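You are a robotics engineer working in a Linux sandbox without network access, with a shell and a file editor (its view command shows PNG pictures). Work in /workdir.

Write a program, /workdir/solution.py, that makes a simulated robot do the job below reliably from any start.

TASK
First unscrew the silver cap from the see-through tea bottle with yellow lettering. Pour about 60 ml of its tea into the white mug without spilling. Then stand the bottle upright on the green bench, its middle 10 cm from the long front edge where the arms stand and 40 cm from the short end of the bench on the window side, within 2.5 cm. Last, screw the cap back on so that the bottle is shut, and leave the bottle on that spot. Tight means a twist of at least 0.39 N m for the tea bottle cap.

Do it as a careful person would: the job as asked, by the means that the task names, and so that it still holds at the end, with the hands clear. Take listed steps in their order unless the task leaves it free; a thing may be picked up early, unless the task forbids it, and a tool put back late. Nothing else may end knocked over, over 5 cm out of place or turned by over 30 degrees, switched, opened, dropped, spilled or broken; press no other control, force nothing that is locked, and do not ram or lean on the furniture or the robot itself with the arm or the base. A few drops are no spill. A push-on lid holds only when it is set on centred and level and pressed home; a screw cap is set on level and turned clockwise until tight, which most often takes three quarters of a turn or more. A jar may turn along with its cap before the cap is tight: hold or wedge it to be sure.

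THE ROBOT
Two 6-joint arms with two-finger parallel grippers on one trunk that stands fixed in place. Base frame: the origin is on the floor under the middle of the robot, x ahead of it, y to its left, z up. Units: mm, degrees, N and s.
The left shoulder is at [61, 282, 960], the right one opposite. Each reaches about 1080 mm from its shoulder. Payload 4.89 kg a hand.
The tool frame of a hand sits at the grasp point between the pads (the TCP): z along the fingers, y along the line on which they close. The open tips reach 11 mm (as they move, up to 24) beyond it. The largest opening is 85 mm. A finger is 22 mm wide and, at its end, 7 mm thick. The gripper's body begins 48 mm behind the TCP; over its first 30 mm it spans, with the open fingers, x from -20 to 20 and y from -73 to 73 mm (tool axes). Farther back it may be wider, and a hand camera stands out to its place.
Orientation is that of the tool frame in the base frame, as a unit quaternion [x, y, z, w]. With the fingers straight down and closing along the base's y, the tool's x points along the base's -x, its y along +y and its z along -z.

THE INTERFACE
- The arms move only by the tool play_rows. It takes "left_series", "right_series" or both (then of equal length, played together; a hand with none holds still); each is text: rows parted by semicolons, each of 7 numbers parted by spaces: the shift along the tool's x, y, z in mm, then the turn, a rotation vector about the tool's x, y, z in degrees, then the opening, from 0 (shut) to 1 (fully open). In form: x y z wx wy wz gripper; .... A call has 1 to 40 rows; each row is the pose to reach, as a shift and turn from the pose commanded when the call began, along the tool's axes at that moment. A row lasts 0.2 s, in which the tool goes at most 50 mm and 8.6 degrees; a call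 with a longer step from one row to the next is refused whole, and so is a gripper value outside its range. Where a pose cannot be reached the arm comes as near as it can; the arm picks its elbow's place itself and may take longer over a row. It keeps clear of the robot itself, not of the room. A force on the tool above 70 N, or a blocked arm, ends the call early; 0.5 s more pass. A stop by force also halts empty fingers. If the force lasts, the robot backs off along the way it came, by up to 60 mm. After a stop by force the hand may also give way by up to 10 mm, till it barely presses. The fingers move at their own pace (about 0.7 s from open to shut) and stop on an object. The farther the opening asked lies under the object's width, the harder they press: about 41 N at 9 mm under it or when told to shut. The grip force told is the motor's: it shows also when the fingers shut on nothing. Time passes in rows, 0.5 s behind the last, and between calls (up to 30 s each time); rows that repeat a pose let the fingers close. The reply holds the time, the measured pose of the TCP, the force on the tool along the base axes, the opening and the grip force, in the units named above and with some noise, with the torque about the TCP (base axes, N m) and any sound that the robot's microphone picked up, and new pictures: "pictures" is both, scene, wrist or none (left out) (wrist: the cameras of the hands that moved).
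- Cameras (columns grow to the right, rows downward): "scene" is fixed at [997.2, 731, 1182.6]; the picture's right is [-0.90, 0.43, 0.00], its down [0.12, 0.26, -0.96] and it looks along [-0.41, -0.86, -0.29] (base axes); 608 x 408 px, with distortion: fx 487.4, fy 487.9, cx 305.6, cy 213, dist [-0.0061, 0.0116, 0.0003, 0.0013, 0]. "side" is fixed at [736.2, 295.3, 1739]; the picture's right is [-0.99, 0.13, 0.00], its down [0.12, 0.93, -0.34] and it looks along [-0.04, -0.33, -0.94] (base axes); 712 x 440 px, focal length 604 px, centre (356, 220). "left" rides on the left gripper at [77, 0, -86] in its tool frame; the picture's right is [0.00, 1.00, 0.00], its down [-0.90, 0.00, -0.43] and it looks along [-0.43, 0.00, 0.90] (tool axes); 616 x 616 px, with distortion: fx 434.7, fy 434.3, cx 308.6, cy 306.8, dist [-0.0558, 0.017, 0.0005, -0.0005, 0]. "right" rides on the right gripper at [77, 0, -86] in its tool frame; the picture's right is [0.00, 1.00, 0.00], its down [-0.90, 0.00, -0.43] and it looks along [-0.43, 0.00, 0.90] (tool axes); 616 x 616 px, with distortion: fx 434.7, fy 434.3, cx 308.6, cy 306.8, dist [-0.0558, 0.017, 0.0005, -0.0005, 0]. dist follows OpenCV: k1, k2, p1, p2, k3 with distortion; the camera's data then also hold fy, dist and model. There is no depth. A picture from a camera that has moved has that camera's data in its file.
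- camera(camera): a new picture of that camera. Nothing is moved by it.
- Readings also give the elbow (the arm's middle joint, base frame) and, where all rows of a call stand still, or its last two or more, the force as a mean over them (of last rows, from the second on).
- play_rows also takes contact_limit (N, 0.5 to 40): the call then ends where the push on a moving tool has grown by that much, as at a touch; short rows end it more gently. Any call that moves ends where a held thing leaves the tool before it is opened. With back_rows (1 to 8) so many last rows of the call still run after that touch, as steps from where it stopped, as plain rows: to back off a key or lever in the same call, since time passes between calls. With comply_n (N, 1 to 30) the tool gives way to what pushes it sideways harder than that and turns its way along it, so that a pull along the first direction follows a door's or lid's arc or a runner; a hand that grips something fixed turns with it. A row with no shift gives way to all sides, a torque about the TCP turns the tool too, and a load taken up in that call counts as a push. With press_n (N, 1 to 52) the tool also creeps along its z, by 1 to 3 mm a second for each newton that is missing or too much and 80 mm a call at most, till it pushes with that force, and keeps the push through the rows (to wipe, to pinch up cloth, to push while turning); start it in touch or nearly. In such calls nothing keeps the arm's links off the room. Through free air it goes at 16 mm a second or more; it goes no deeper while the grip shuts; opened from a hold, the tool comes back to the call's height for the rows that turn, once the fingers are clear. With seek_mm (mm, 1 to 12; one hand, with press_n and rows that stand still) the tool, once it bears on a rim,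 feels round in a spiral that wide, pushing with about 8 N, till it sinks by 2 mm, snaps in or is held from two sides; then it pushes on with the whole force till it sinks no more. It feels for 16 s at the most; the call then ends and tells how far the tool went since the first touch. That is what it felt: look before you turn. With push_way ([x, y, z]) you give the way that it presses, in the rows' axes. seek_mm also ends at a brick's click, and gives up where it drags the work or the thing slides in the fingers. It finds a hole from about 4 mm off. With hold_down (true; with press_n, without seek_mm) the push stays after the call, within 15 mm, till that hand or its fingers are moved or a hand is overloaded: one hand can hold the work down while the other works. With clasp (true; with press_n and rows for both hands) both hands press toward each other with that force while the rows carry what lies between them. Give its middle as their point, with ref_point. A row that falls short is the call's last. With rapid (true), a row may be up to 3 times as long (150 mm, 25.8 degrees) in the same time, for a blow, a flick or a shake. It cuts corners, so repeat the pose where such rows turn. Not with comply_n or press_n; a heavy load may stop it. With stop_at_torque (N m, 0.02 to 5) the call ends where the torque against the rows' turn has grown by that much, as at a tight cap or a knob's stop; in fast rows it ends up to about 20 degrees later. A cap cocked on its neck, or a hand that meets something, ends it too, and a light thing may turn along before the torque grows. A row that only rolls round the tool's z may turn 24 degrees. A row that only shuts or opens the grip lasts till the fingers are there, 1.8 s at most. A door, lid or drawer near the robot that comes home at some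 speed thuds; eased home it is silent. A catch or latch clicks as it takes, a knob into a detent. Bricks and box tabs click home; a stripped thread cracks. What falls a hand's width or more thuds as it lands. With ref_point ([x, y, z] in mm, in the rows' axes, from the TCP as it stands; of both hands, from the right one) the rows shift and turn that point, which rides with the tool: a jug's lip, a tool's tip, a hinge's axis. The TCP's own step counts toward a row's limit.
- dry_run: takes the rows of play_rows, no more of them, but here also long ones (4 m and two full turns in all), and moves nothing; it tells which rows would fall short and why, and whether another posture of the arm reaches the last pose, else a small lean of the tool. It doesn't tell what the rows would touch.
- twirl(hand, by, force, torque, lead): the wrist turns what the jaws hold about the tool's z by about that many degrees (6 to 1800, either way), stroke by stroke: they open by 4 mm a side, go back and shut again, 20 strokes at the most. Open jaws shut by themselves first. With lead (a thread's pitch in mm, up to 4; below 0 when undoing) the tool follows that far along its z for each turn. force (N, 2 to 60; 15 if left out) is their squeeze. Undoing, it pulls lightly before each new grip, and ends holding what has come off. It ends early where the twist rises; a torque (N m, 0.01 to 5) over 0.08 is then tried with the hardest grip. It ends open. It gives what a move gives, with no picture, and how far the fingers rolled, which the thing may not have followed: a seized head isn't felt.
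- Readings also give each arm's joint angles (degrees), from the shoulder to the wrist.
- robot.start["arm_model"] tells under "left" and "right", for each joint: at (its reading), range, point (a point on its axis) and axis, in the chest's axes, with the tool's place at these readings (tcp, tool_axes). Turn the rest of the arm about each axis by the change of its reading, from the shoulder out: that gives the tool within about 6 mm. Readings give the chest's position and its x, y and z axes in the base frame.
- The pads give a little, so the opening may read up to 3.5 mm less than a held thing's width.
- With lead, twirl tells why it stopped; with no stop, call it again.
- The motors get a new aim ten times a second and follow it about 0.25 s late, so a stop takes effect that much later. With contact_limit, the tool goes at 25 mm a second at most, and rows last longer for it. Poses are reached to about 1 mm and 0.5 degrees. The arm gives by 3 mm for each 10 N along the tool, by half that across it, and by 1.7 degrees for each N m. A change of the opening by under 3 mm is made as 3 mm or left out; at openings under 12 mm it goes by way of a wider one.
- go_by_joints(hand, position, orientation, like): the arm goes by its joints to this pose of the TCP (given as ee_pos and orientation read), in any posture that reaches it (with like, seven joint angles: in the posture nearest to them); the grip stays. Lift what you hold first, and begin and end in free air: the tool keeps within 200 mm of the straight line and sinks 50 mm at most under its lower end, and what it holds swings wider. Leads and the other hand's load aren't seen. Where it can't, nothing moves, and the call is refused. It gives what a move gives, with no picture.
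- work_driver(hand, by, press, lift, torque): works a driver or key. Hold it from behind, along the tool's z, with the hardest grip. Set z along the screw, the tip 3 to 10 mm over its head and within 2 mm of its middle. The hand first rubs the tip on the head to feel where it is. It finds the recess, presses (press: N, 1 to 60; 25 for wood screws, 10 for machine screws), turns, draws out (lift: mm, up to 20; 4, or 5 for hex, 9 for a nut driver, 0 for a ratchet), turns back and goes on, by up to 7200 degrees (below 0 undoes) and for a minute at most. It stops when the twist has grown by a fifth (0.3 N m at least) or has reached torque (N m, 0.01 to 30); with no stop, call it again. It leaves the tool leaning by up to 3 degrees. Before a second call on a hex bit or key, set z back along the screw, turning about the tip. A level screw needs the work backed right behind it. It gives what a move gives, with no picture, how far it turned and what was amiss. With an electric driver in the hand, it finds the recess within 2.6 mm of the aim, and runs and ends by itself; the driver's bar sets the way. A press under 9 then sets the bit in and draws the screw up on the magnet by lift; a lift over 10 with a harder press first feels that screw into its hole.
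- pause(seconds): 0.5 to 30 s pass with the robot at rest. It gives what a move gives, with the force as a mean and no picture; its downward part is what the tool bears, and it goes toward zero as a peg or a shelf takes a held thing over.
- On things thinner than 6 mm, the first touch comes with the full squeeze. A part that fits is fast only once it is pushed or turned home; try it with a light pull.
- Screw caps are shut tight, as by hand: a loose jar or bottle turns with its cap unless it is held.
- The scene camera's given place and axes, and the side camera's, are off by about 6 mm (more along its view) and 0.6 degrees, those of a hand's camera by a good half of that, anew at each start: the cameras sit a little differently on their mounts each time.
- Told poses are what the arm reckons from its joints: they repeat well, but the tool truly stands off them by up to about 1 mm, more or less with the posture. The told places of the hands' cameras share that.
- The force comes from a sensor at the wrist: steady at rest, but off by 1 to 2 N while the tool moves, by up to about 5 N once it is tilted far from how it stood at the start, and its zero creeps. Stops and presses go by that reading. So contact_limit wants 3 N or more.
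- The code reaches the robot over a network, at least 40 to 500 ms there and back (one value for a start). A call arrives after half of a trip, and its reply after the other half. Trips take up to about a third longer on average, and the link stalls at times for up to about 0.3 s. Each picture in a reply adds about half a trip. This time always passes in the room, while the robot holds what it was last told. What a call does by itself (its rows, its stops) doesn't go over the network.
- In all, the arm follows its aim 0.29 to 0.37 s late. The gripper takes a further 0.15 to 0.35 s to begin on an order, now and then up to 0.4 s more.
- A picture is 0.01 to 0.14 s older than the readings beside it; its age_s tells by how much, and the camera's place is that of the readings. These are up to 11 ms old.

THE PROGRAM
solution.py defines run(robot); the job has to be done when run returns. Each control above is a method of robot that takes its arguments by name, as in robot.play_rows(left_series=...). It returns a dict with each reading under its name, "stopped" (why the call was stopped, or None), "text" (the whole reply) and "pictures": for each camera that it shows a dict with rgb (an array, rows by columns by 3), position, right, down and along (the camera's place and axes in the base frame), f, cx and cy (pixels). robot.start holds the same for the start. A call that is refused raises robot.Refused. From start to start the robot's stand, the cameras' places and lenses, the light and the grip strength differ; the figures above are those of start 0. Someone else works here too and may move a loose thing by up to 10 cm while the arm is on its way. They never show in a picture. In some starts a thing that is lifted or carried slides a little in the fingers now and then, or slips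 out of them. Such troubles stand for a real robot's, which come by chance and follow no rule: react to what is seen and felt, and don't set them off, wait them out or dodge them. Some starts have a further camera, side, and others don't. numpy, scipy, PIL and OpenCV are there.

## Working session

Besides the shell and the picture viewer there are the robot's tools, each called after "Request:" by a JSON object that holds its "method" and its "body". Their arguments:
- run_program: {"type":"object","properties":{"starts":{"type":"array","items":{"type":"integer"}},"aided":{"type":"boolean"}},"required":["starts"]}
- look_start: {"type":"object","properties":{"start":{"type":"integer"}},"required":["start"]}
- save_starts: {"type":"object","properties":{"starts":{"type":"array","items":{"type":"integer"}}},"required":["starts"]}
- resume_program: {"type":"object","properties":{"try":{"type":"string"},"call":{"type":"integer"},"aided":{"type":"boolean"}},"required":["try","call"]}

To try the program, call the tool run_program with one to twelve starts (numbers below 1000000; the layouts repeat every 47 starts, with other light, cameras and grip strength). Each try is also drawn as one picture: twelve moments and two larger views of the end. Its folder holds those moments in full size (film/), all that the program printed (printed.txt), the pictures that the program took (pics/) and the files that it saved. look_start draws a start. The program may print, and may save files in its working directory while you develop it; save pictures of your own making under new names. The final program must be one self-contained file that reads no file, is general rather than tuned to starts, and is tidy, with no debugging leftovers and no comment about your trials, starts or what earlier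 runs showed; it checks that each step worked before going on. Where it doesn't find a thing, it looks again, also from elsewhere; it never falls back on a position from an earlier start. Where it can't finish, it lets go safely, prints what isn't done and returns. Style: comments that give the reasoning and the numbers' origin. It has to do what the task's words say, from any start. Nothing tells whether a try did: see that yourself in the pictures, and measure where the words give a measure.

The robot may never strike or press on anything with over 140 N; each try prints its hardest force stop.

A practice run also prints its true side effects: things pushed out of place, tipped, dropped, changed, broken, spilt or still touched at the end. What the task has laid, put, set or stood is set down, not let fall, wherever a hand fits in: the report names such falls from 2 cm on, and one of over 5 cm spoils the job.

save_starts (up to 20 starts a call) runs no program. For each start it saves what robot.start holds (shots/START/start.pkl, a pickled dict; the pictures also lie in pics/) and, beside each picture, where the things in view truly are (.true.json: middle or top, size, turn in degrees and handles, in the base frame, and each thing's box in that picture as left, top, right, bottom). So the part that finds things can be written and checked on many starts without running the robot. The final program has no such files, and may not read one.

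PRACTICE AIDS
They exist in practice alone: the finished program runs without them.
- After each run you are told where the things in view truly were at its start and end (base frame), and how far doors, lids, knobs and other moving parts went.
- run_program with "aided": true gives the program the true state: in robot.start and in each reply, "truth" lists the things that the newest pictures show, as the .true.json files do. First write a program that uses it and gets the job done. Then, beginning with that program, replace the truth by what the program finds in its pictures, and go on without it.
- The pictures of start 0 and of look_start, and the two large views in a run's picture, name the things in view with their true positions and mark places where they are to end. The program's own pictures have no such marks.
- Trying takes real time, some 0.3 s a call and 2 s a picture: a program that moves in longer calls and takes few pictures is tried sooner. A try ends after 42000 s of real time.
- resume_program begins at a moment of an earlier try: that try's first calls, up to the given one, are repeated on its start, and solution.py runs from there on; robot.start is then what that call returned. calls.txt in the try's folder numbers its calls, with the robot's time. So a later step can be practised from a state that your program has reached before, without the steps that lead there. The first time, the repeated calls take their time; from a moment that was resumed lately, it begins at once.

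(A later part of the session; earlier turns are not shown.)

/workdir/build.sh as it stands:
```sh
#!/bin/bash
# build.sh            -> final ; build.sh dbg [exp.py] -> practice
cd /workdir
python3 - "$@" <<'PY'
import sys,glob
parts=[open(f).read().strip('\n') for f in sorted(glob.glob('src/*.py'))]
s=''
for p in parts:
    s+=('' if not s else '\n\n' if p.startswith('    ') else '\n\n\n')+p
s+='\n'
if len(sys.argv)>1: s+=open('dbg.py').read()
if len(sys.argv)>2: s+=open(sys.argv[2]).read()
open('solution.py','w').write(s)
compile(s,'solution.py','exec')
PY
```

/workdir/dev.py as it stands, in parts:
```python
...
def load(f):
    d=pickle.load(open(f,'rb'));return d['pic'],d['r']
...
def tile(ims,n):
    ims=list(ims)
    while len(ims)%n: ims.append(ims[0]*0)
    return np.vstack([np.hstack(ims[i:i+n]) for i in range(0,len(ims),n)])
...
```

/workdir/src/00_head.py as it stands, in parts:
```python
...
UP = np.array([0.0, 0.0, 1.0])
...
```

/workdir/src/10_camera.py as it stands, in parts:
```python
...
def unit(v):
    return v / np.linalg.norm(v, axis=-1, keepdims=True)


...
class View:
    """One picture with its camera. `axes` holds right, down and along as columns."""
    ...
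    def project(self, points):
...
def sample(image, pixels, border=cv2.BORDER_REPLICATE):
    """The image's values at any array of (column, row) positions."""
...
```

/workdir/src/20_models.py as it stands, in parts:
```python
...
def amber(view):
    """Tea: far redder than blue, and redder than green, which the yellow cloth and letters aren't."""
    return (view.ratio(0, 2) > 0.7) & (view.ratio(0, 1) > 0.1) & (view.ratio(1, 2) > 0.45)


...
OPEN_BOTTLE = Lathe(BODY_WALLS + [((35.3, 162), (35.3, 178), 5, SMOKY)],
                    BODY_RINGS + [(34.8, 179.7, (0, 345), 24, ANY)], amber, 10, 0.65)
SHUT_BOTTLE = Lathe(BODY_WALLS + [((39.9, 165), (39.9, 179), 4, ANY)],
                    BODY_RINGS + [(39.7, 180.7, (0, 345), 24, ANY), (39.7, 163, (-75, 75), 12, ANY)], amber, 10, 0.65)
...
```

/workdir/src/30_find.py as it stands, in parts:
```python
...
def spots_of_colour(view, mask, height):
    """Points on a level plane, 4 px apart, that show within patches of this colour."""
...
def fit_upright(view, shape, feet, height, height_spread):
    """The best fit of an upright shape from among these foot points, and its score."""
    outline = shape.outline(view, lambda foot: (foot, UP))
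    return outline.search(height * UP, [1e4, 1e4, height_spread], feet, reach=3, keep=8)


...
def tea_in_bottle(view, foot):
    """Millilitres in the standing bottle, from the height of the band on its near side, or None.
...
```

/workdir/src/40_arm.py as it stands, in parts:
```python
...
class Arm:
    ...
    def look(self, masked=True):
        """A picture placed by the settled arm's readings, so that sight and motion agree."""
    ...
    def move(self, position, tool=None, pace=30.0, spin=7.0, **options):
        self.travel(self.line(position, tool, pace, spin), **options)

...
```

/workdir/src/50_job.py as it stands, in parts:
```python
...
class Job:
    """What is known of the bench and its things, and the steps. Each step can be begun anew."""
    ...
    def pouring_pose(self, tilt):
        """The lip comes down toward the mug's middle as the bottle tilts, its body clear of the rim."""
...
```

View /workdir/runs/029_start15/film.png

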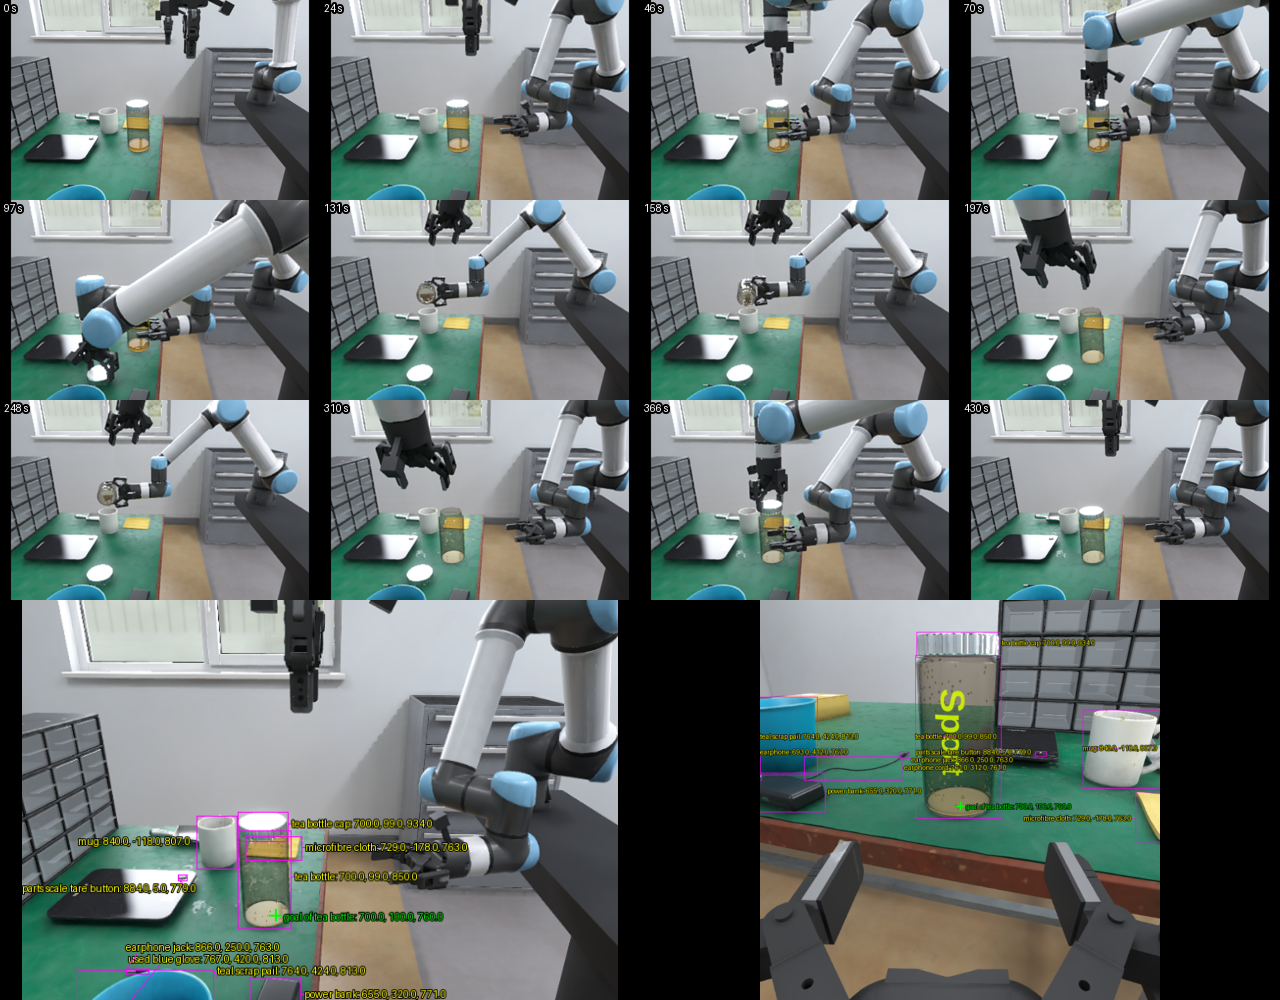

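```bash
cd /workdir && cat >> dev.py <<'E'
def jview(png):
    p=json.load(open(png[:-4]+'.json')); p['rgb']=cv2.imread(png)[:,:,::-1].copy(); return View(p)
def jfoot(v,shape):
    feet=spots_of_colour(v,amber(v),770)-10*UP
    ax=v.axes[:,2]; c=v.place+unit(ax*[1,1,0])*np.arange(120,340,6)[:,None]; c[:,2]=760
    c=np.vstack([c+unit(np.cross(ax,UP))*d for d in (-6,-3,0,3,6)])
    return fit_upright(v,shape,c,760,4)
E
cat > b4.py <<'E'
from dev import *
import multiprocessing as mp
def one(run):
    out=[]; k=0
    fs=[f for f in sorted(glob.glob(run+'/pics/*_right.png')) if abs(jview(f).place[2]-917)<8]
    for i,f in enumerate(fs[:-1]):
        if i%4==3: out.append('|'); continue
        v=jview(f); foot,q=jfoot(v,SHUT_BOTTLE if i<4 else OPEN_BOTTLE); t=tea_in_bottle(v,foot)
        out.append('%s:%s'%(f[-13:-10],'%.0f'%t if t else '-'))
    return run,out
if __name__=='__main__':
    with mp.Pool(2) as p:
        for r,o in p.map(one,sorted(sum([glob.glob('runs/'+a) for a in sys.argv[1:]],[]))): print(r,*o)
E
python3 b4.py '029*'
```

```text
runs/029_start14 022:87 025:86 029:88 | 132:28 136:27 139:25 |
runs/029_start15 021:80 025:80 028:83 | 131:30 134:29 137:28 | 197:- 200:- 203:- |
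runs/029_start16 021:103 025:102 028:103 | 129:39 133:39 136:37 |
runs/029_start17 022:85 025:83 029:85 | 132:21 136:19 139:- |
runs/029_start18 021:88 025:86 028:88 | 130:31 133:31 136:29 |
runs/029_start19 022:110 025:105 029:111 | 133:55 136:56 140:56 |
runs/029_start20 022:88 025:87 029:90 | 132:26 136:25 139:- |
runs/029_start21 021:104 024:102 028:94 | 129:47 133:46 136:45 |
runs/029_start22 022:93 026:86 029:85 | 133:29 136:25 139:24 |
runs/029_start23 022:106 025:104 029:100 | 131:41 135:42 138:40 |
```

```bash
cd /workdir && cat > m3.py <<'E'
from dev import *
def crop(f,shape):
    v=jview(f); foot,q=jfoot(v,shape); c=v.project(foot+8*UP); s=55*435/np.linalg.norm(foot-v.place)
    M=np.array([[2*s/440,0,c[0]-s],[0,2*s/440,c[1]-s*0.7]])
    im=cv2.warpAffine(v.rgb[:,:,::-1].copy(),M,(440,320),flags=cv2.INTER_CUBIC|cv2.WARP_INVERSE_MAP)
    t=tea_in_bottle(v,foot); cv2.putText(im,f[9:].replace('/pics','')[:-10]+' %s'%(t and round(t)),(5,15),0,0.55,(255,255,255),2); return im
if __name__=='__main__':
  ims=[]
  for r,ns in (('15',(25,134,200,203)),('17',(25,132,136,139)),('20',(25,132,136,139))):
    for i,n in enumerate(ns): ims.append(crop(f'runs/029_start{r}/pics/{n:03d}_right.png',SHUT_BOTTLE if i==0 else OPEN_BOTTLE))
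  cv2.imwrite('v/m.png',tile(ims,4))
  ims=[cv2.imread(f'runs/029_start15/pics/{n:03d}_left.png') for n in (97,102,148,165,169,180)]
  cv2.imwrite('v/m2.png',tile(ims,3))
E
python3 m3.py
```

```text
(no output)
```

View /workdir/v/m.png

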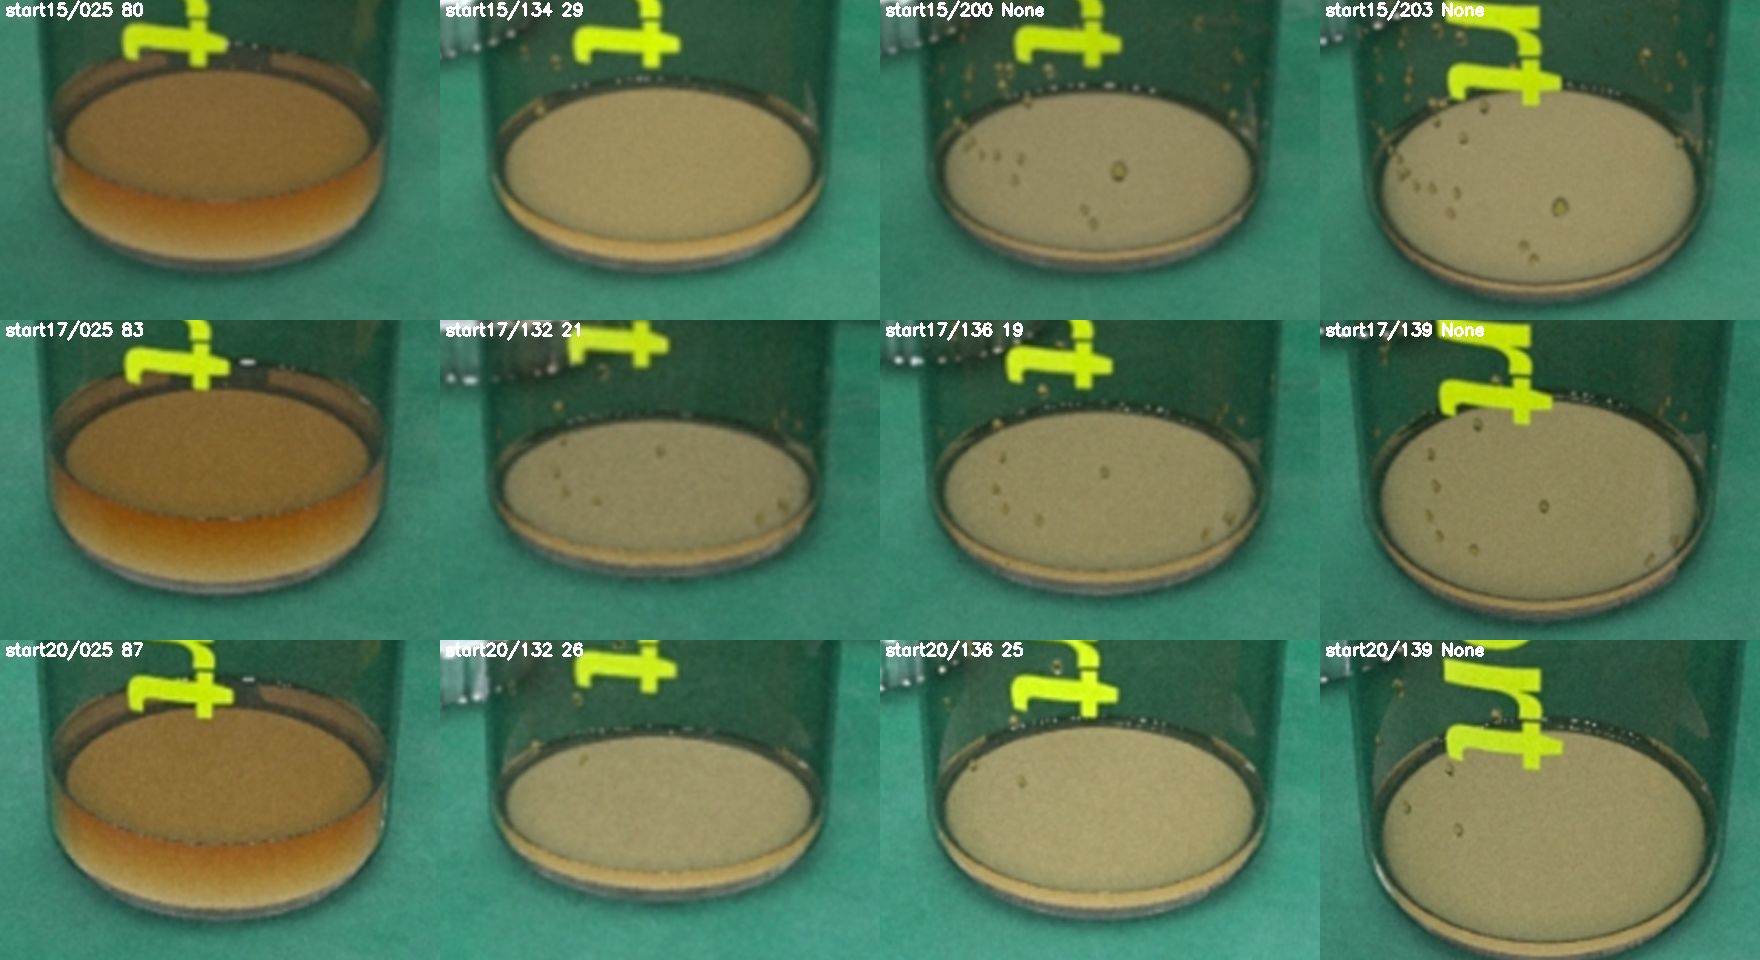

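View /workdir/v/m2.png

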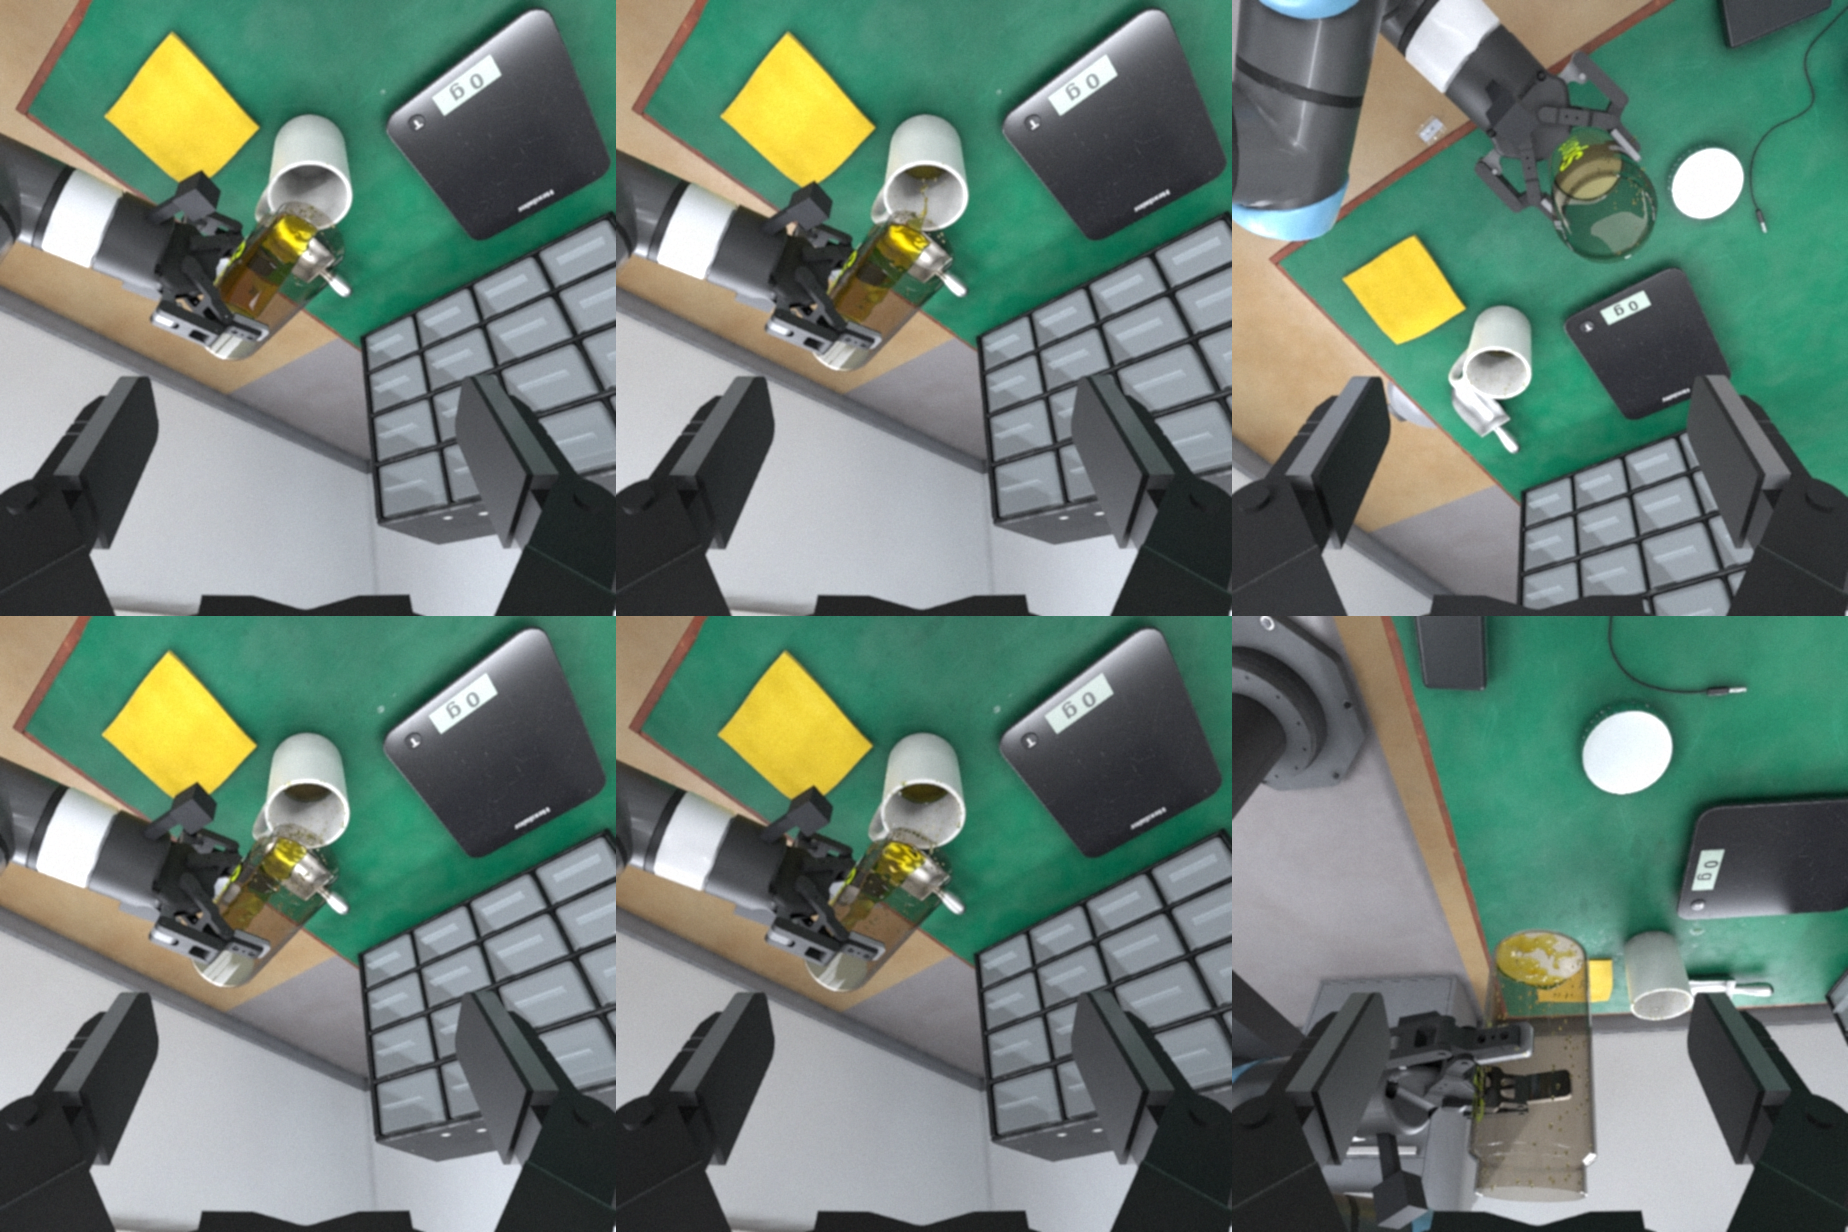

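```bash
cd /workdir && cat > m4.py <<'E'
from dev import *
def ortho(v,c,sc=1.3,half=170):
    xs=np.arange(-half,half,1/sc); X,Y=np.meshgrid(-xs,-xs,indexing='ij')
    P=np.stack([c[0]+X,c[1]+Y,760+0*X],-1)
    return sample(v.rgb[:,:,::-1].copy(),v.project(P),cv2.BORDER_CONSTANT)
STAND={0:(0,0),1:(-50,-50),2:(0,50),3:(-50,0),4:(50,0),5:(0,-50)}
if __name__=='__main__':
  ims=[]
  for run in sorted(sum([glob.glob('runs/'+a) for a in sys.argv[1:]],[])):
    s=int(run.split('start')[1]); mug=np.array([890,-100])+STAND[s%47%6]
    fs=sorted(glob.glob(run+'/pics/*_left.png'))
    # the look for the cap: the last picture taken from over 450 mm up
    f=[f for f in fs if jview(f).place[2]>1210][-1]
    im=ortho(jview(f),mug+[0,50],1.3,140); cv2.putText(im,run[5:],(5,15),0,0.5,(0,0,255),2); ims.append(im)
  cv2.imwrite('v/m.png',tile(ims,5))
E
python3 m4.py '029*'
```

```text
(no output)
```

View /workdir/v/m.png

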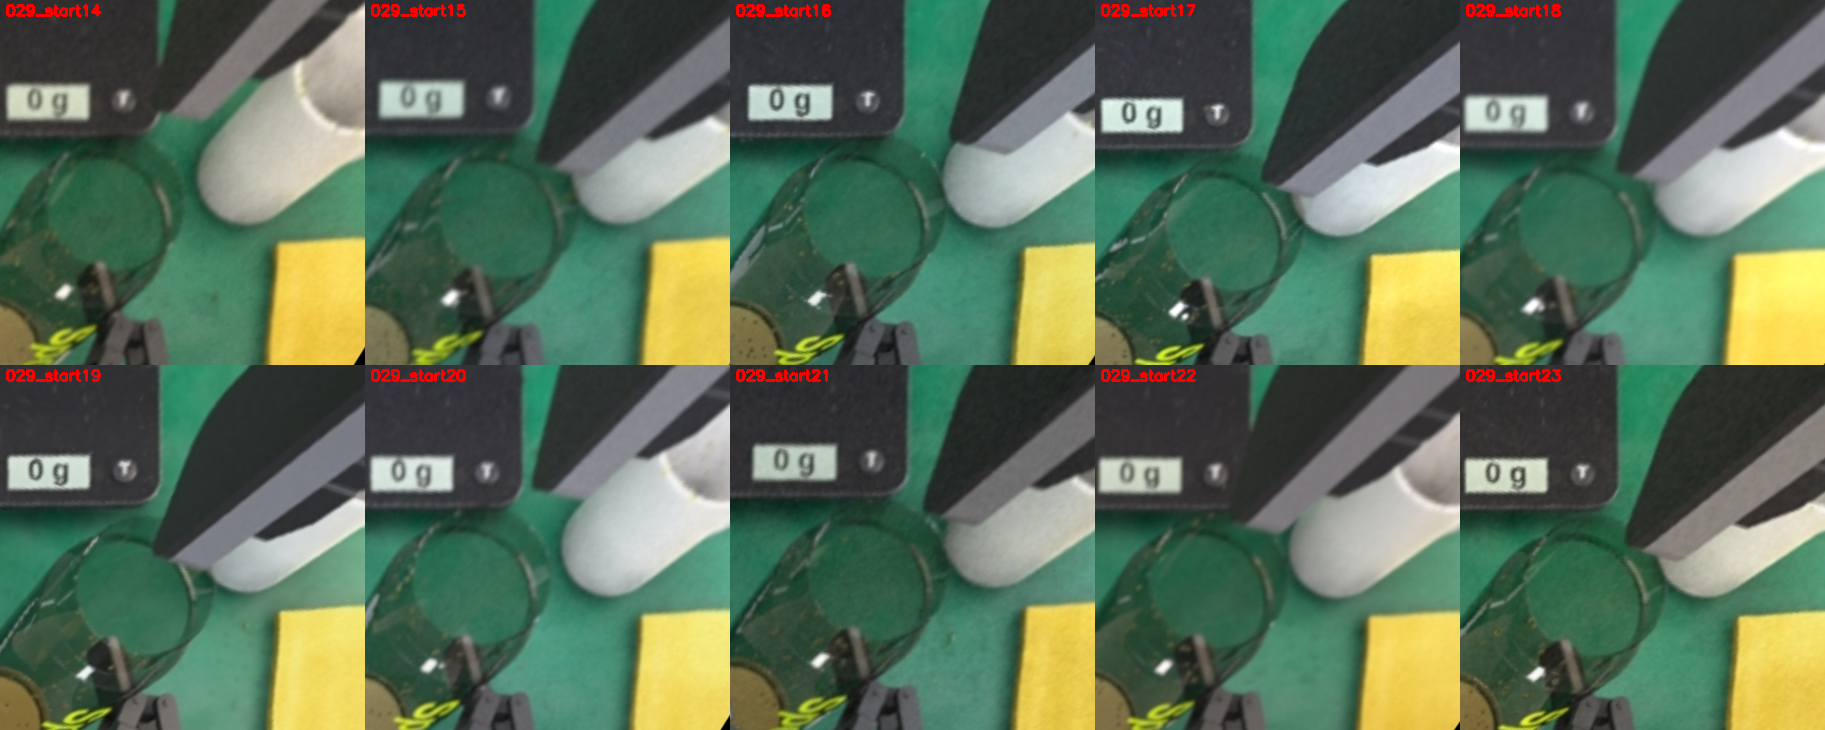

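```bash
cd /workdir && cat > m4.py <<'E'
from dev import *
STAND={0:(0,0),1:(-50,-50),2:(0,50),3:(-50,0),4:(50,0),5:(0,-50)}
def crop(v,p,s=70,W=460,H=330):
    c=v.project(np.array(p,float)); M=np.array([[-2*s/W,0,c[0]+s],[0,-2*s/W,c[1]+s*H/W]])
    return cv2.warpAffine(v.rgb[:,:,::-1].copy(),M,(W,H),flags=cv2.INTER_CUBIC|cv2.WARP_INVERSE_MAP)
if __name__=='__main__':
  ims=[]
  for run in sorted(sum([glob.glob('runs/'+a) for a in sys.argv[1:]],[])):
    s=int(run.split('start')[1]); mug=np.array([890,-100])+STAND[s%47%6]
    fs=[f for f in sorted(glob.glob(run+'/pics/*_left.png')) if jview(f).axes[1,2]<-0.7 and abs(jview(f).axes[0,2])<0.15]
    for f in fs[::4]:
        im=crop(jview(f),[*(mug+[10,60]),760],100); cv2.putText(im,run[5:]+' '+f[-12:-9],(5,15),0,0.5,(0,0,255),2); ims.append(im)
  cv2.imwrite('v/m.png',tile(ims,4))
E
python3 m4.py '029*'
```

```text
(no output)
```

View /workdir/v/m.png

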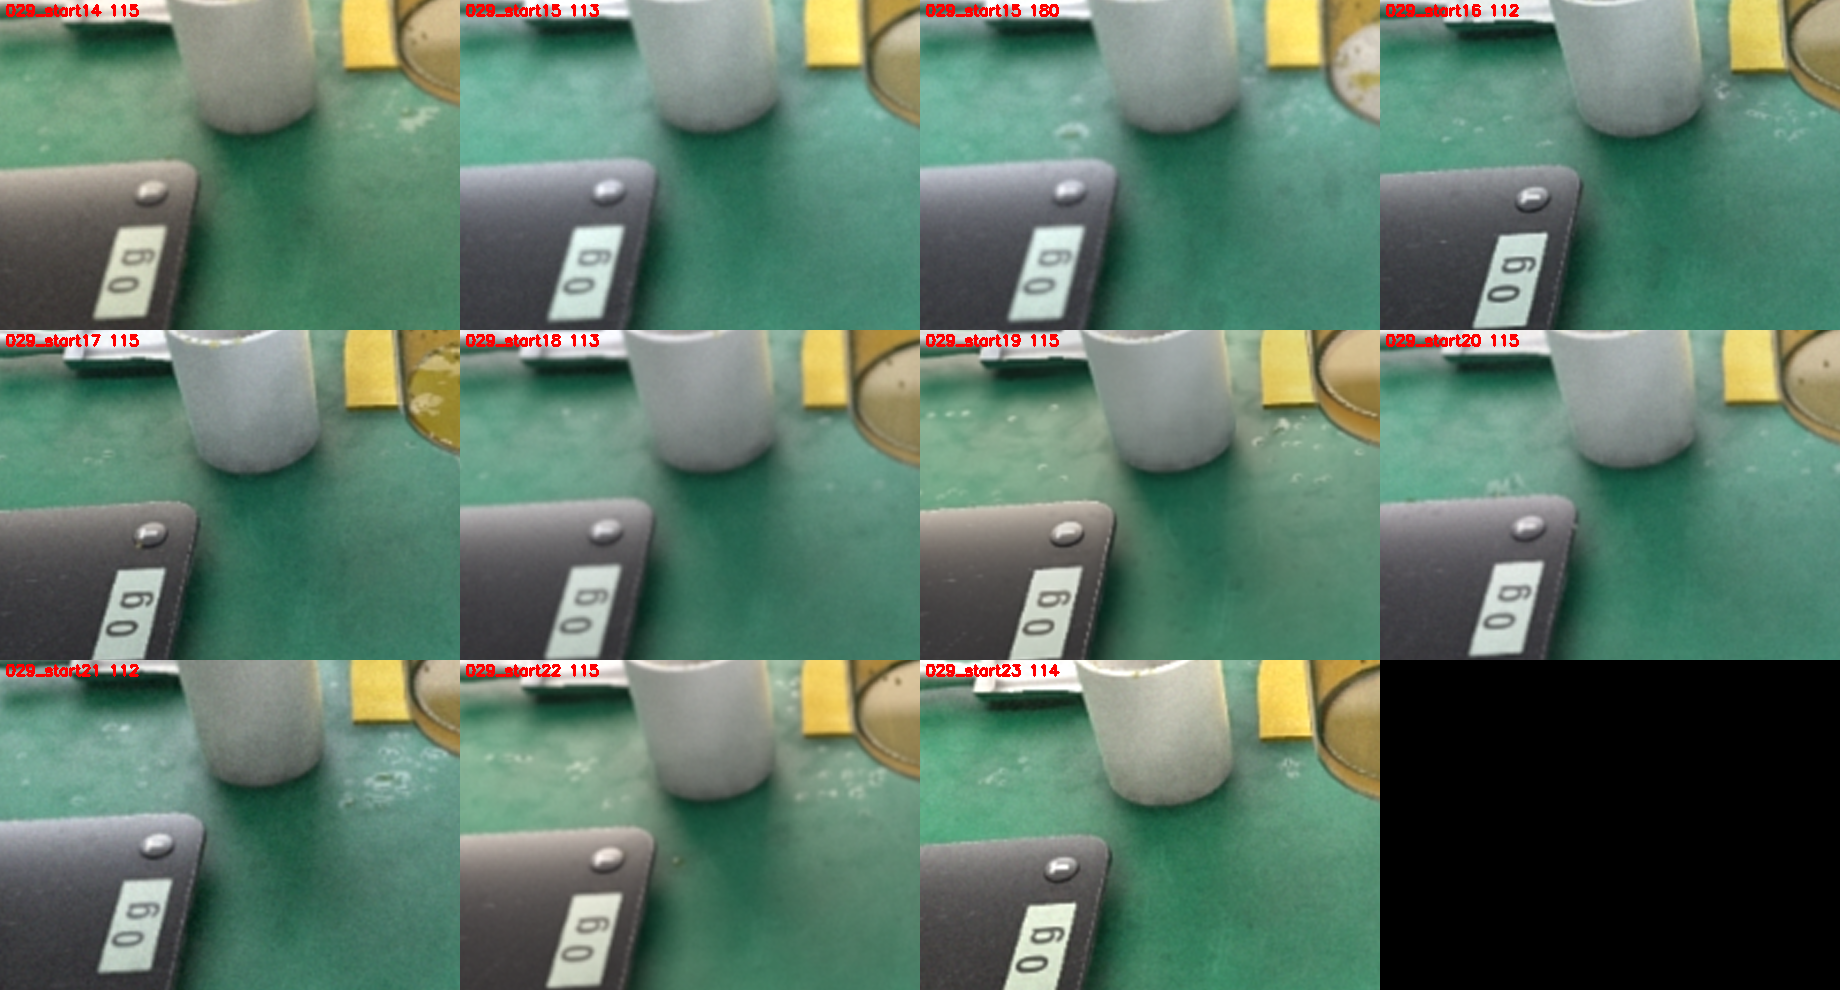

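```bash
cd /workdir && cat > m5.py <<'E'
from dev import *
from m4 import STAND
ims=[]
for run in sorted(sum([glob.glob('runs/'+a) for a in sys.argv[1:]],[])):
    s=int(run.split('start')[1]); mug=np.array([890,-100])+STAND[s%47%6]
    v=jview(run+'/pics/000_scene.png'); fs=sorted(glob.glob(run+'/film/*.png'))
    c=v.project(np.array([*(mug+[0,30]),770.])); s=170*v.f[0]/np.linalg.norm(v.place-[*mug,760]); W,H=460,260
    for f in (fs[0],fs[-1]):
        im=cv2.imread(f); k=im.shape[1]/v.rgb.shape[1]
        M=np.array([[2*s/W,0,c[0]-s],[0,2*s/W,c[1]-s*H/W]])*k
        im=cv2.warpAffine(im,M,(W,H),flags=cv2.INTER_CUBIC|cv2.WARP_INVERSE_MAP); cv2.putText(im,run[5:]+' '+f.split('/')[-1],(5,15),0,0.5,(0,0,255),2); ims.append(im)
cv2.imwrite('v/m.png',tile(ims,4))
E
python3 m5.py '029*'
```

```text
(no output)
```

View /workdir/v/m.png

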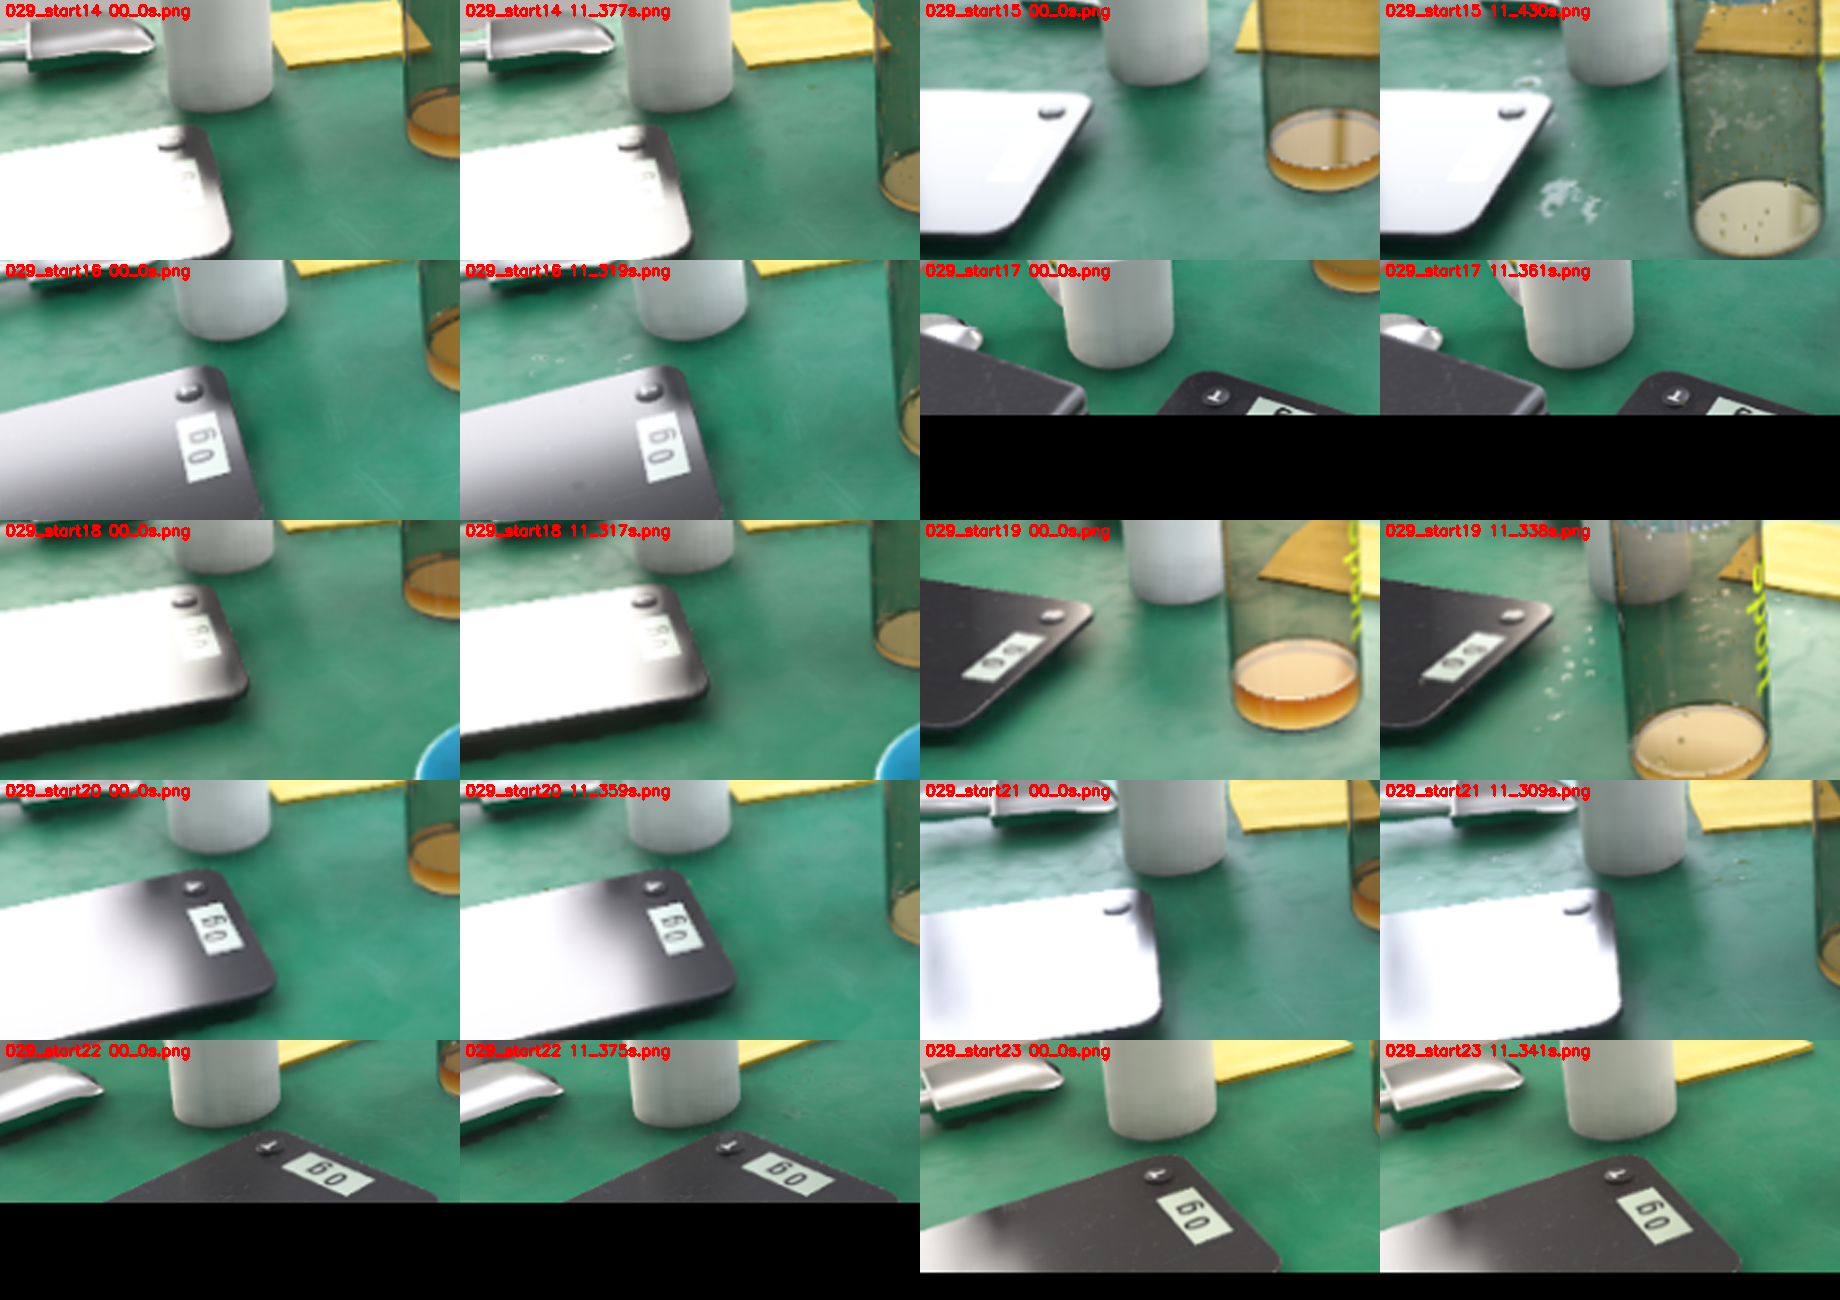

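```bash
cd /workdir && grep -rIl -i "spil" runs/*/*.txt | head; cat > x10.py <<'E'
def _stop(j,t):
    j.right.move(*j.pouring_pose(0), pace=20); j.left.look(); print('CALL',j.robot.calls, j.tea, t); raise SystemExit
Job.pour_down_to=_stop
_run=run
def run(robot):
    try: _run(robot)
    except SystemExit: pass
E
./build.sh dbg x10.py
```

```text
(no output)
```

Request:
{"method": "run_program", "body": {"starts": [19,16], "aided": true}}

```text
start 19: the program ran to its end; ended at 127 s after 68 calls; force stops 0; side effects: bottle is still touched; picture: runs/030_start19/film.png
truly, at the start (base frame, mm): tea bottle middle [690.0, -20.0, 850.0], turned -90.0 degrees; mug middle [840.0, -168.0, 807.0], turned -90.0 degrees; right bench end top [730.0, 40.0, 760.0], turned -90.0 degrees; tea bottle cap middle [690.0, -20.0, 933.0], turned -90.0 degrees; microfibre cloth middle [729.0, -228.0, 763.0], its own corners [[670.0, -165.0, 765.0], [669.0, -281.0, 765.0], [784.0, -290.0, 763.0], [786.0, -173.0, 763.0]], 100% lying open; power bank middle [655.0, 270.0, 771.0], turned -98.0 degrees
truly, at the end (base frame, mm): tea bottle middle [881.0, -287.0, 1013.0], turned -90.0 degrees; mug middle [840.0, -168.0, 807.0], turned -90.0 degrees; right bench end top [730.0, 40.0, 760.0], turned -90.0 degrees; parts scoop middle [960.0, -250.0, 776.0], turned 0.0 degrees; microfibre cloth middle [729.0, -228.0, 763.0], its own corners [[670.0, -165.0, 765.0], [669.0, -281.0, 765.0], [784.0, -290.0, 763.0], [786.0, -173.0, 763.0]], 100% lying open; parts scale tare button middle [884.0, -45.0, 779.0], slid to -0.0 (shut 0.0, open 2.0); top right parts cabinet drawer middle [1230.0, -266.0, 1008.0], slid to 0.0 (shut 0.0, open 125.0); second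 right parts cabinet drawer middle [1230.0, -266.0, 935.0], slid to 0.0 (shut 0.0, open 125.0); top third parts cabinet drawer middle [1230.0, -169.0, 1008.0], slid to 0.0 (shut 0.0, open 125.0); second third parts cabinet drawer middle [1230.0, -169.0, 935.0], slid to 0.0 (shut 0.0, open 125.0); third right parts cabinet drawer middle [1230.0, -266.0, 862.0], slid to 0.0 (shut 0.0, open 125.0); parts scale middle [970.0, 10.0, 769.0], turned -90.0 degrees; third third parts cabinet drawer middle [1230.0, -169.0, 862.0], slid to 0.0 (shut 0.0, open 125.0); power bank middle [655.0, 270.0, 771.0], turned -98.0 degrees; used blue glove middle [767.0, 370.0, 813.0]; bottom right parts cabinet drawer middle [1230.0, -266.0, 789.0], slid to 0.0 (shut 0.0, open 125.0)
truly, parts that move: parts scale tare button slides from 0 (shut) to 2 (open) mm: -0 at the start, -0 to -0 on the way, -0 at the end; top right parts cabinet drawer slides from 0 (shut) to 125 (open) mm: 0 at the start, 0 to 0 on the way, 0 at the end; second right parts cabinet drawer slides from 0 (shut) to 125 (open) mm: 0 at the start, 0 to 0 on the way, 0 at the end; top third parts cabinet drawer slides from 0 (shut) to 125 (open) mm: 0 at the start, 0 to 0 on the way, 0 at the end; second third parts cabinet drawer slides from 0 (shut) to 125 (open) mm: 0 at the start, 0 to 0 on the way, 0 at the end; third right parts cabinet drawer slides from 0 (shut) to 125 (open) mm: 0 at the start, 0 to 0 on the way, 0 at the end; third third parts cabinet drawer slides from 0 (shut) to 125 (open) mm: 0 at the start, 0 to 0 on the way, 0 at the end; top second parts cabinet drawer slides from 0 (shut) to 125 (open) mm: 0 at the start, 0 to 0 on the way, 0 at the end
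> get_ready 0.0 call 0
   p_05_right_seek_bottle 20.4 SHUT_BOTTLE [689.9 -20.5 760.9] q 0.91 ([690.0, -20.0, 850.0], 0)
   p_06_right_approach_bottle 24.1 SHUT_BOTTLE [688.5 -20.7 760.7] q 0.92 ([690.0, -20.0, 850.0], 0)
   p_07_right_approach_bottle 26.9 SHUT_BOTTLE [689.4 -20.8 760.7] q 0.90 ([690.0, -20.0, 850.0], 0)
   p_08_right_approach_bottle 30.6 SHUT_BOTTLE [689.3 -20.5 760.8] q 0.88 ([690.0, -20.0, 850.0], 0)
   p_09_right_approach_bottle 34.0 SHUT_BOTTLE [689.2 -20.4 760.6] q 0.90 ([690.0, -20.0, 850.0], 0)
   TEA 108.06450409818171
   TEA 108.89576951432157
   TEA 110.00412340250804
> unscrew 44.9 call 33
   p_11_left_grip_cap 54.2 CAP [689.3 -19.2 923.8] q 1.00 ([690.0, -20.0, 933.0], 0)
   p_12_left_grip_cap 57.1 CAP [689.5 -19.4 923.8] q 0.99 ([690.0, -20.0, 933.0], 0)
   stop 64.1 call 44 stopped in row 5 (left hand): the force on the tool changed by as much as was asked; the commanded pose now lies on the row's line [689.7, -19.2, 942.5]
     unscrewed left 79.6 [690.1 -19.  946. ] F [0.  0.1 0.2] T [0.01, -0.01, 0.0] w 77.3 37.1 q6 158.6
> lay_cap 84.2 call 51
   stop 102.9 call 56 stopped in row 16 (left hand): the force on the tool changed by as much as was asked; the commanded pose now lies on the row's lin [784.7, 154.4, 778.1]
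   p_13_left_seek 113.8 MUG [ 843.1 -151.4  760.1] q 0.86 ([840.0, -168.0, 807.0], 0)
> lift_bottle 113.8 call 62
CALL 68 108.98813233833711 89.87150182032289

start 16: the program ran to its end; ended at 119 s after 68 calls; force stops 0; side effects: bottle is still touched; picture: runs/030_start16/film.png
truly, at the start (base frame, mm): tea bottle middle [790.0, 30.0, 850.0], turned -90.0 degrees; mug middle [940.0, -118.0, 807.0], turned -90.0 degrees; right bench end top [830.0, 90.0, 760.0], turned -90.0 degrees; tea bottle cap middle [790.0, 30.0, 933.0], turned -90.0 degrees
truly, at the end (base frame, mm): tea bottle middle [979.0, -235.0, 1013.0], turned -90.0 degrees; mug middle [940.0, -118.0, 807.0], turned -90.0 degrees; right bench end top [830.0, 90.0, 760.0], turned -90.0 degrees; parts scoop middle [1060.0, -200.0, 776.0], turned 0.0 degrees; microfibre cloth middle [829.0, -178.0, 763.0], its own corners [[770.0, -115.0, 765.0], [769.0, -231.0, 765.0], [884.0, -240.0, 763.0], [886.0, -123.0, 763.0]], 100% lying open; parts scale tare button middle [984.0, 5.0, 779.0], slid to -0.0 (shut 0.0, open 2.0); top right parts cabinet drawer middle [1330.0, -215.0, 1008.0], slid to 0.0 (shut 0.0, open 125.0); second right parts cabinet drawer middle [1330.0, -215.0, 935.0], slid to 0.0 (shut 0.0, open 125.0); top third parts cabinet drawer middle [1330.0, -118.0, 1008.0], slid to 0.0 (shut 0.0, open 125.0); second third parts cabinet drawer middle [1330.0, -118.0, 935.0], slid to 0.0 (shut 0.0, open 125.0); third right parts cabinet drawer middle [1330.0, -215.0, 862.0], slid to 0.0 (shut 0.0, open 125.0); parts scale middle [1070.0, 60.0, 769.0], turned -90.0 degrees; power bank middle [755.0, 320.0, 771.0], turned -98.0 degrees; third third parts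 cabinet drawer middle [1330.0, -118.0, 862.0], slid to 0.0 (shut 0.0, open 125.0); used blue glove middle [867.0, 420.0, 813.0]; top second parts cabinet drawer middle [1330.0, -21.0, 1008.0], slid to 0.0 (shut 0.0, open 125.0)
truly, parts that move: parts scale tare button slides from 0 (shut) to 2 (open) mm: -0 at the start, -0 to -0 on the way, -0 at the end; top right parts cabinet drawer slides from 0 (shut) to 125 (open) mm: 0 at the start, 0 to 0 on the way, 0 at the end; second right parts cabinet drawer slides from 0 (shut) to 125 (open) mm: 0 at the start, 0 to 0 on the way, 0 at the end; top third parts cabinet drawer slides from 0 (shut) to 125 (open) mm: 0 at the start, 0 to 0 on the way, 0 at the end; second third parts cabinet drawer slides from 0 (shut) to 125 (open) mm: 0 at the start, 0 to 0 on the way, 0 at the end; third right parts cabinet drawer slides from 0 (shut) to 125 (open) mm: 0 at the start, 0 to 0 on the way, 0 at the end; third third parts cabinet drawer slides from 0 (shut) to 125 (open) mm: 0 at the start, 0 to 0 on the way, 0 at the end; top second parts cabinet drawer slides from 0 (shut) to 125 (open) mm: 0 at the start, 0 to 0 on the way, 0 at the end
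> get_ready 0.0 call 0
   p_05_right_seek_bottle 19.1 SHUT_BOTTLE [792.9  30.6 756. ] q 0.85 ([790.0, 30.0, 850.0], 0)
   p_06_right_approach_bottle 22.3 SHUT_BOTTLE [789.   29.3 761. ] q 0.89 ([790.0, 30.0, 850.0], 0)
   p_07_right_approach_bottle 24.7 SHUT_BOTTLE [789.1  29.1 760.8] q 0.80 ([790.0, 30.0, 850.0], 0)
   p_08_right_approach_bottle 27.9 SHUT_BOTTLE [790.   30.  760.9] q 0.85 ([790.0, 30.0, 850.0], 0)
   p_09_right_approach_bottle 30.9 SHUT_BOTTLE [789.5  29.8 760.9] q 0.82 ([790.0, 30.0, 850.0], 0)
   TEA 102.52273465724932
   TEA 103.90817701748242
   TEA 102.52273465724933
> unscrew 40.6 call 33
   p_11_left_grip_cap 49.0 CAP [790.   30.2 924. ] q 1.00 ([790.0, 30.0, 933.0], 0)
   p_12_left_grip_cap 51.7 CAP [789.6  30.  924.1] q 1.00 ([790.0, 30.0, 933.0], 0)
   stop 58.2 call 44 stopped in row 5 (left hand): the force on the tool changed by as much as was asked; the commanded pose now lies on the row's line [790.0, 30.2, 942.9]
     unscrewed left 73.3 [789.8  30.1 946.1] F [0.4 0.9 0. ] T [-0.08, 0.04, 0.0] w 78.1 36.0 q6 159.3
> lay_cap 77.8 call 51
   stop 96.5 call 56 stopped in row 17 (left hand): the force on the tool changed by as much as was asked; the commanded pose now lies on the row's lin [882.9, 210.4, 777.5]
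   p_13_left_seek 107.1 MUG [ 942.3 -100.   760.7] q 0.88 ([940.0, -118.0, 807.0], 0)
> lift_bottle 107.1 call 62
CALL 68 102.98454877732702 90.3271275970274
```

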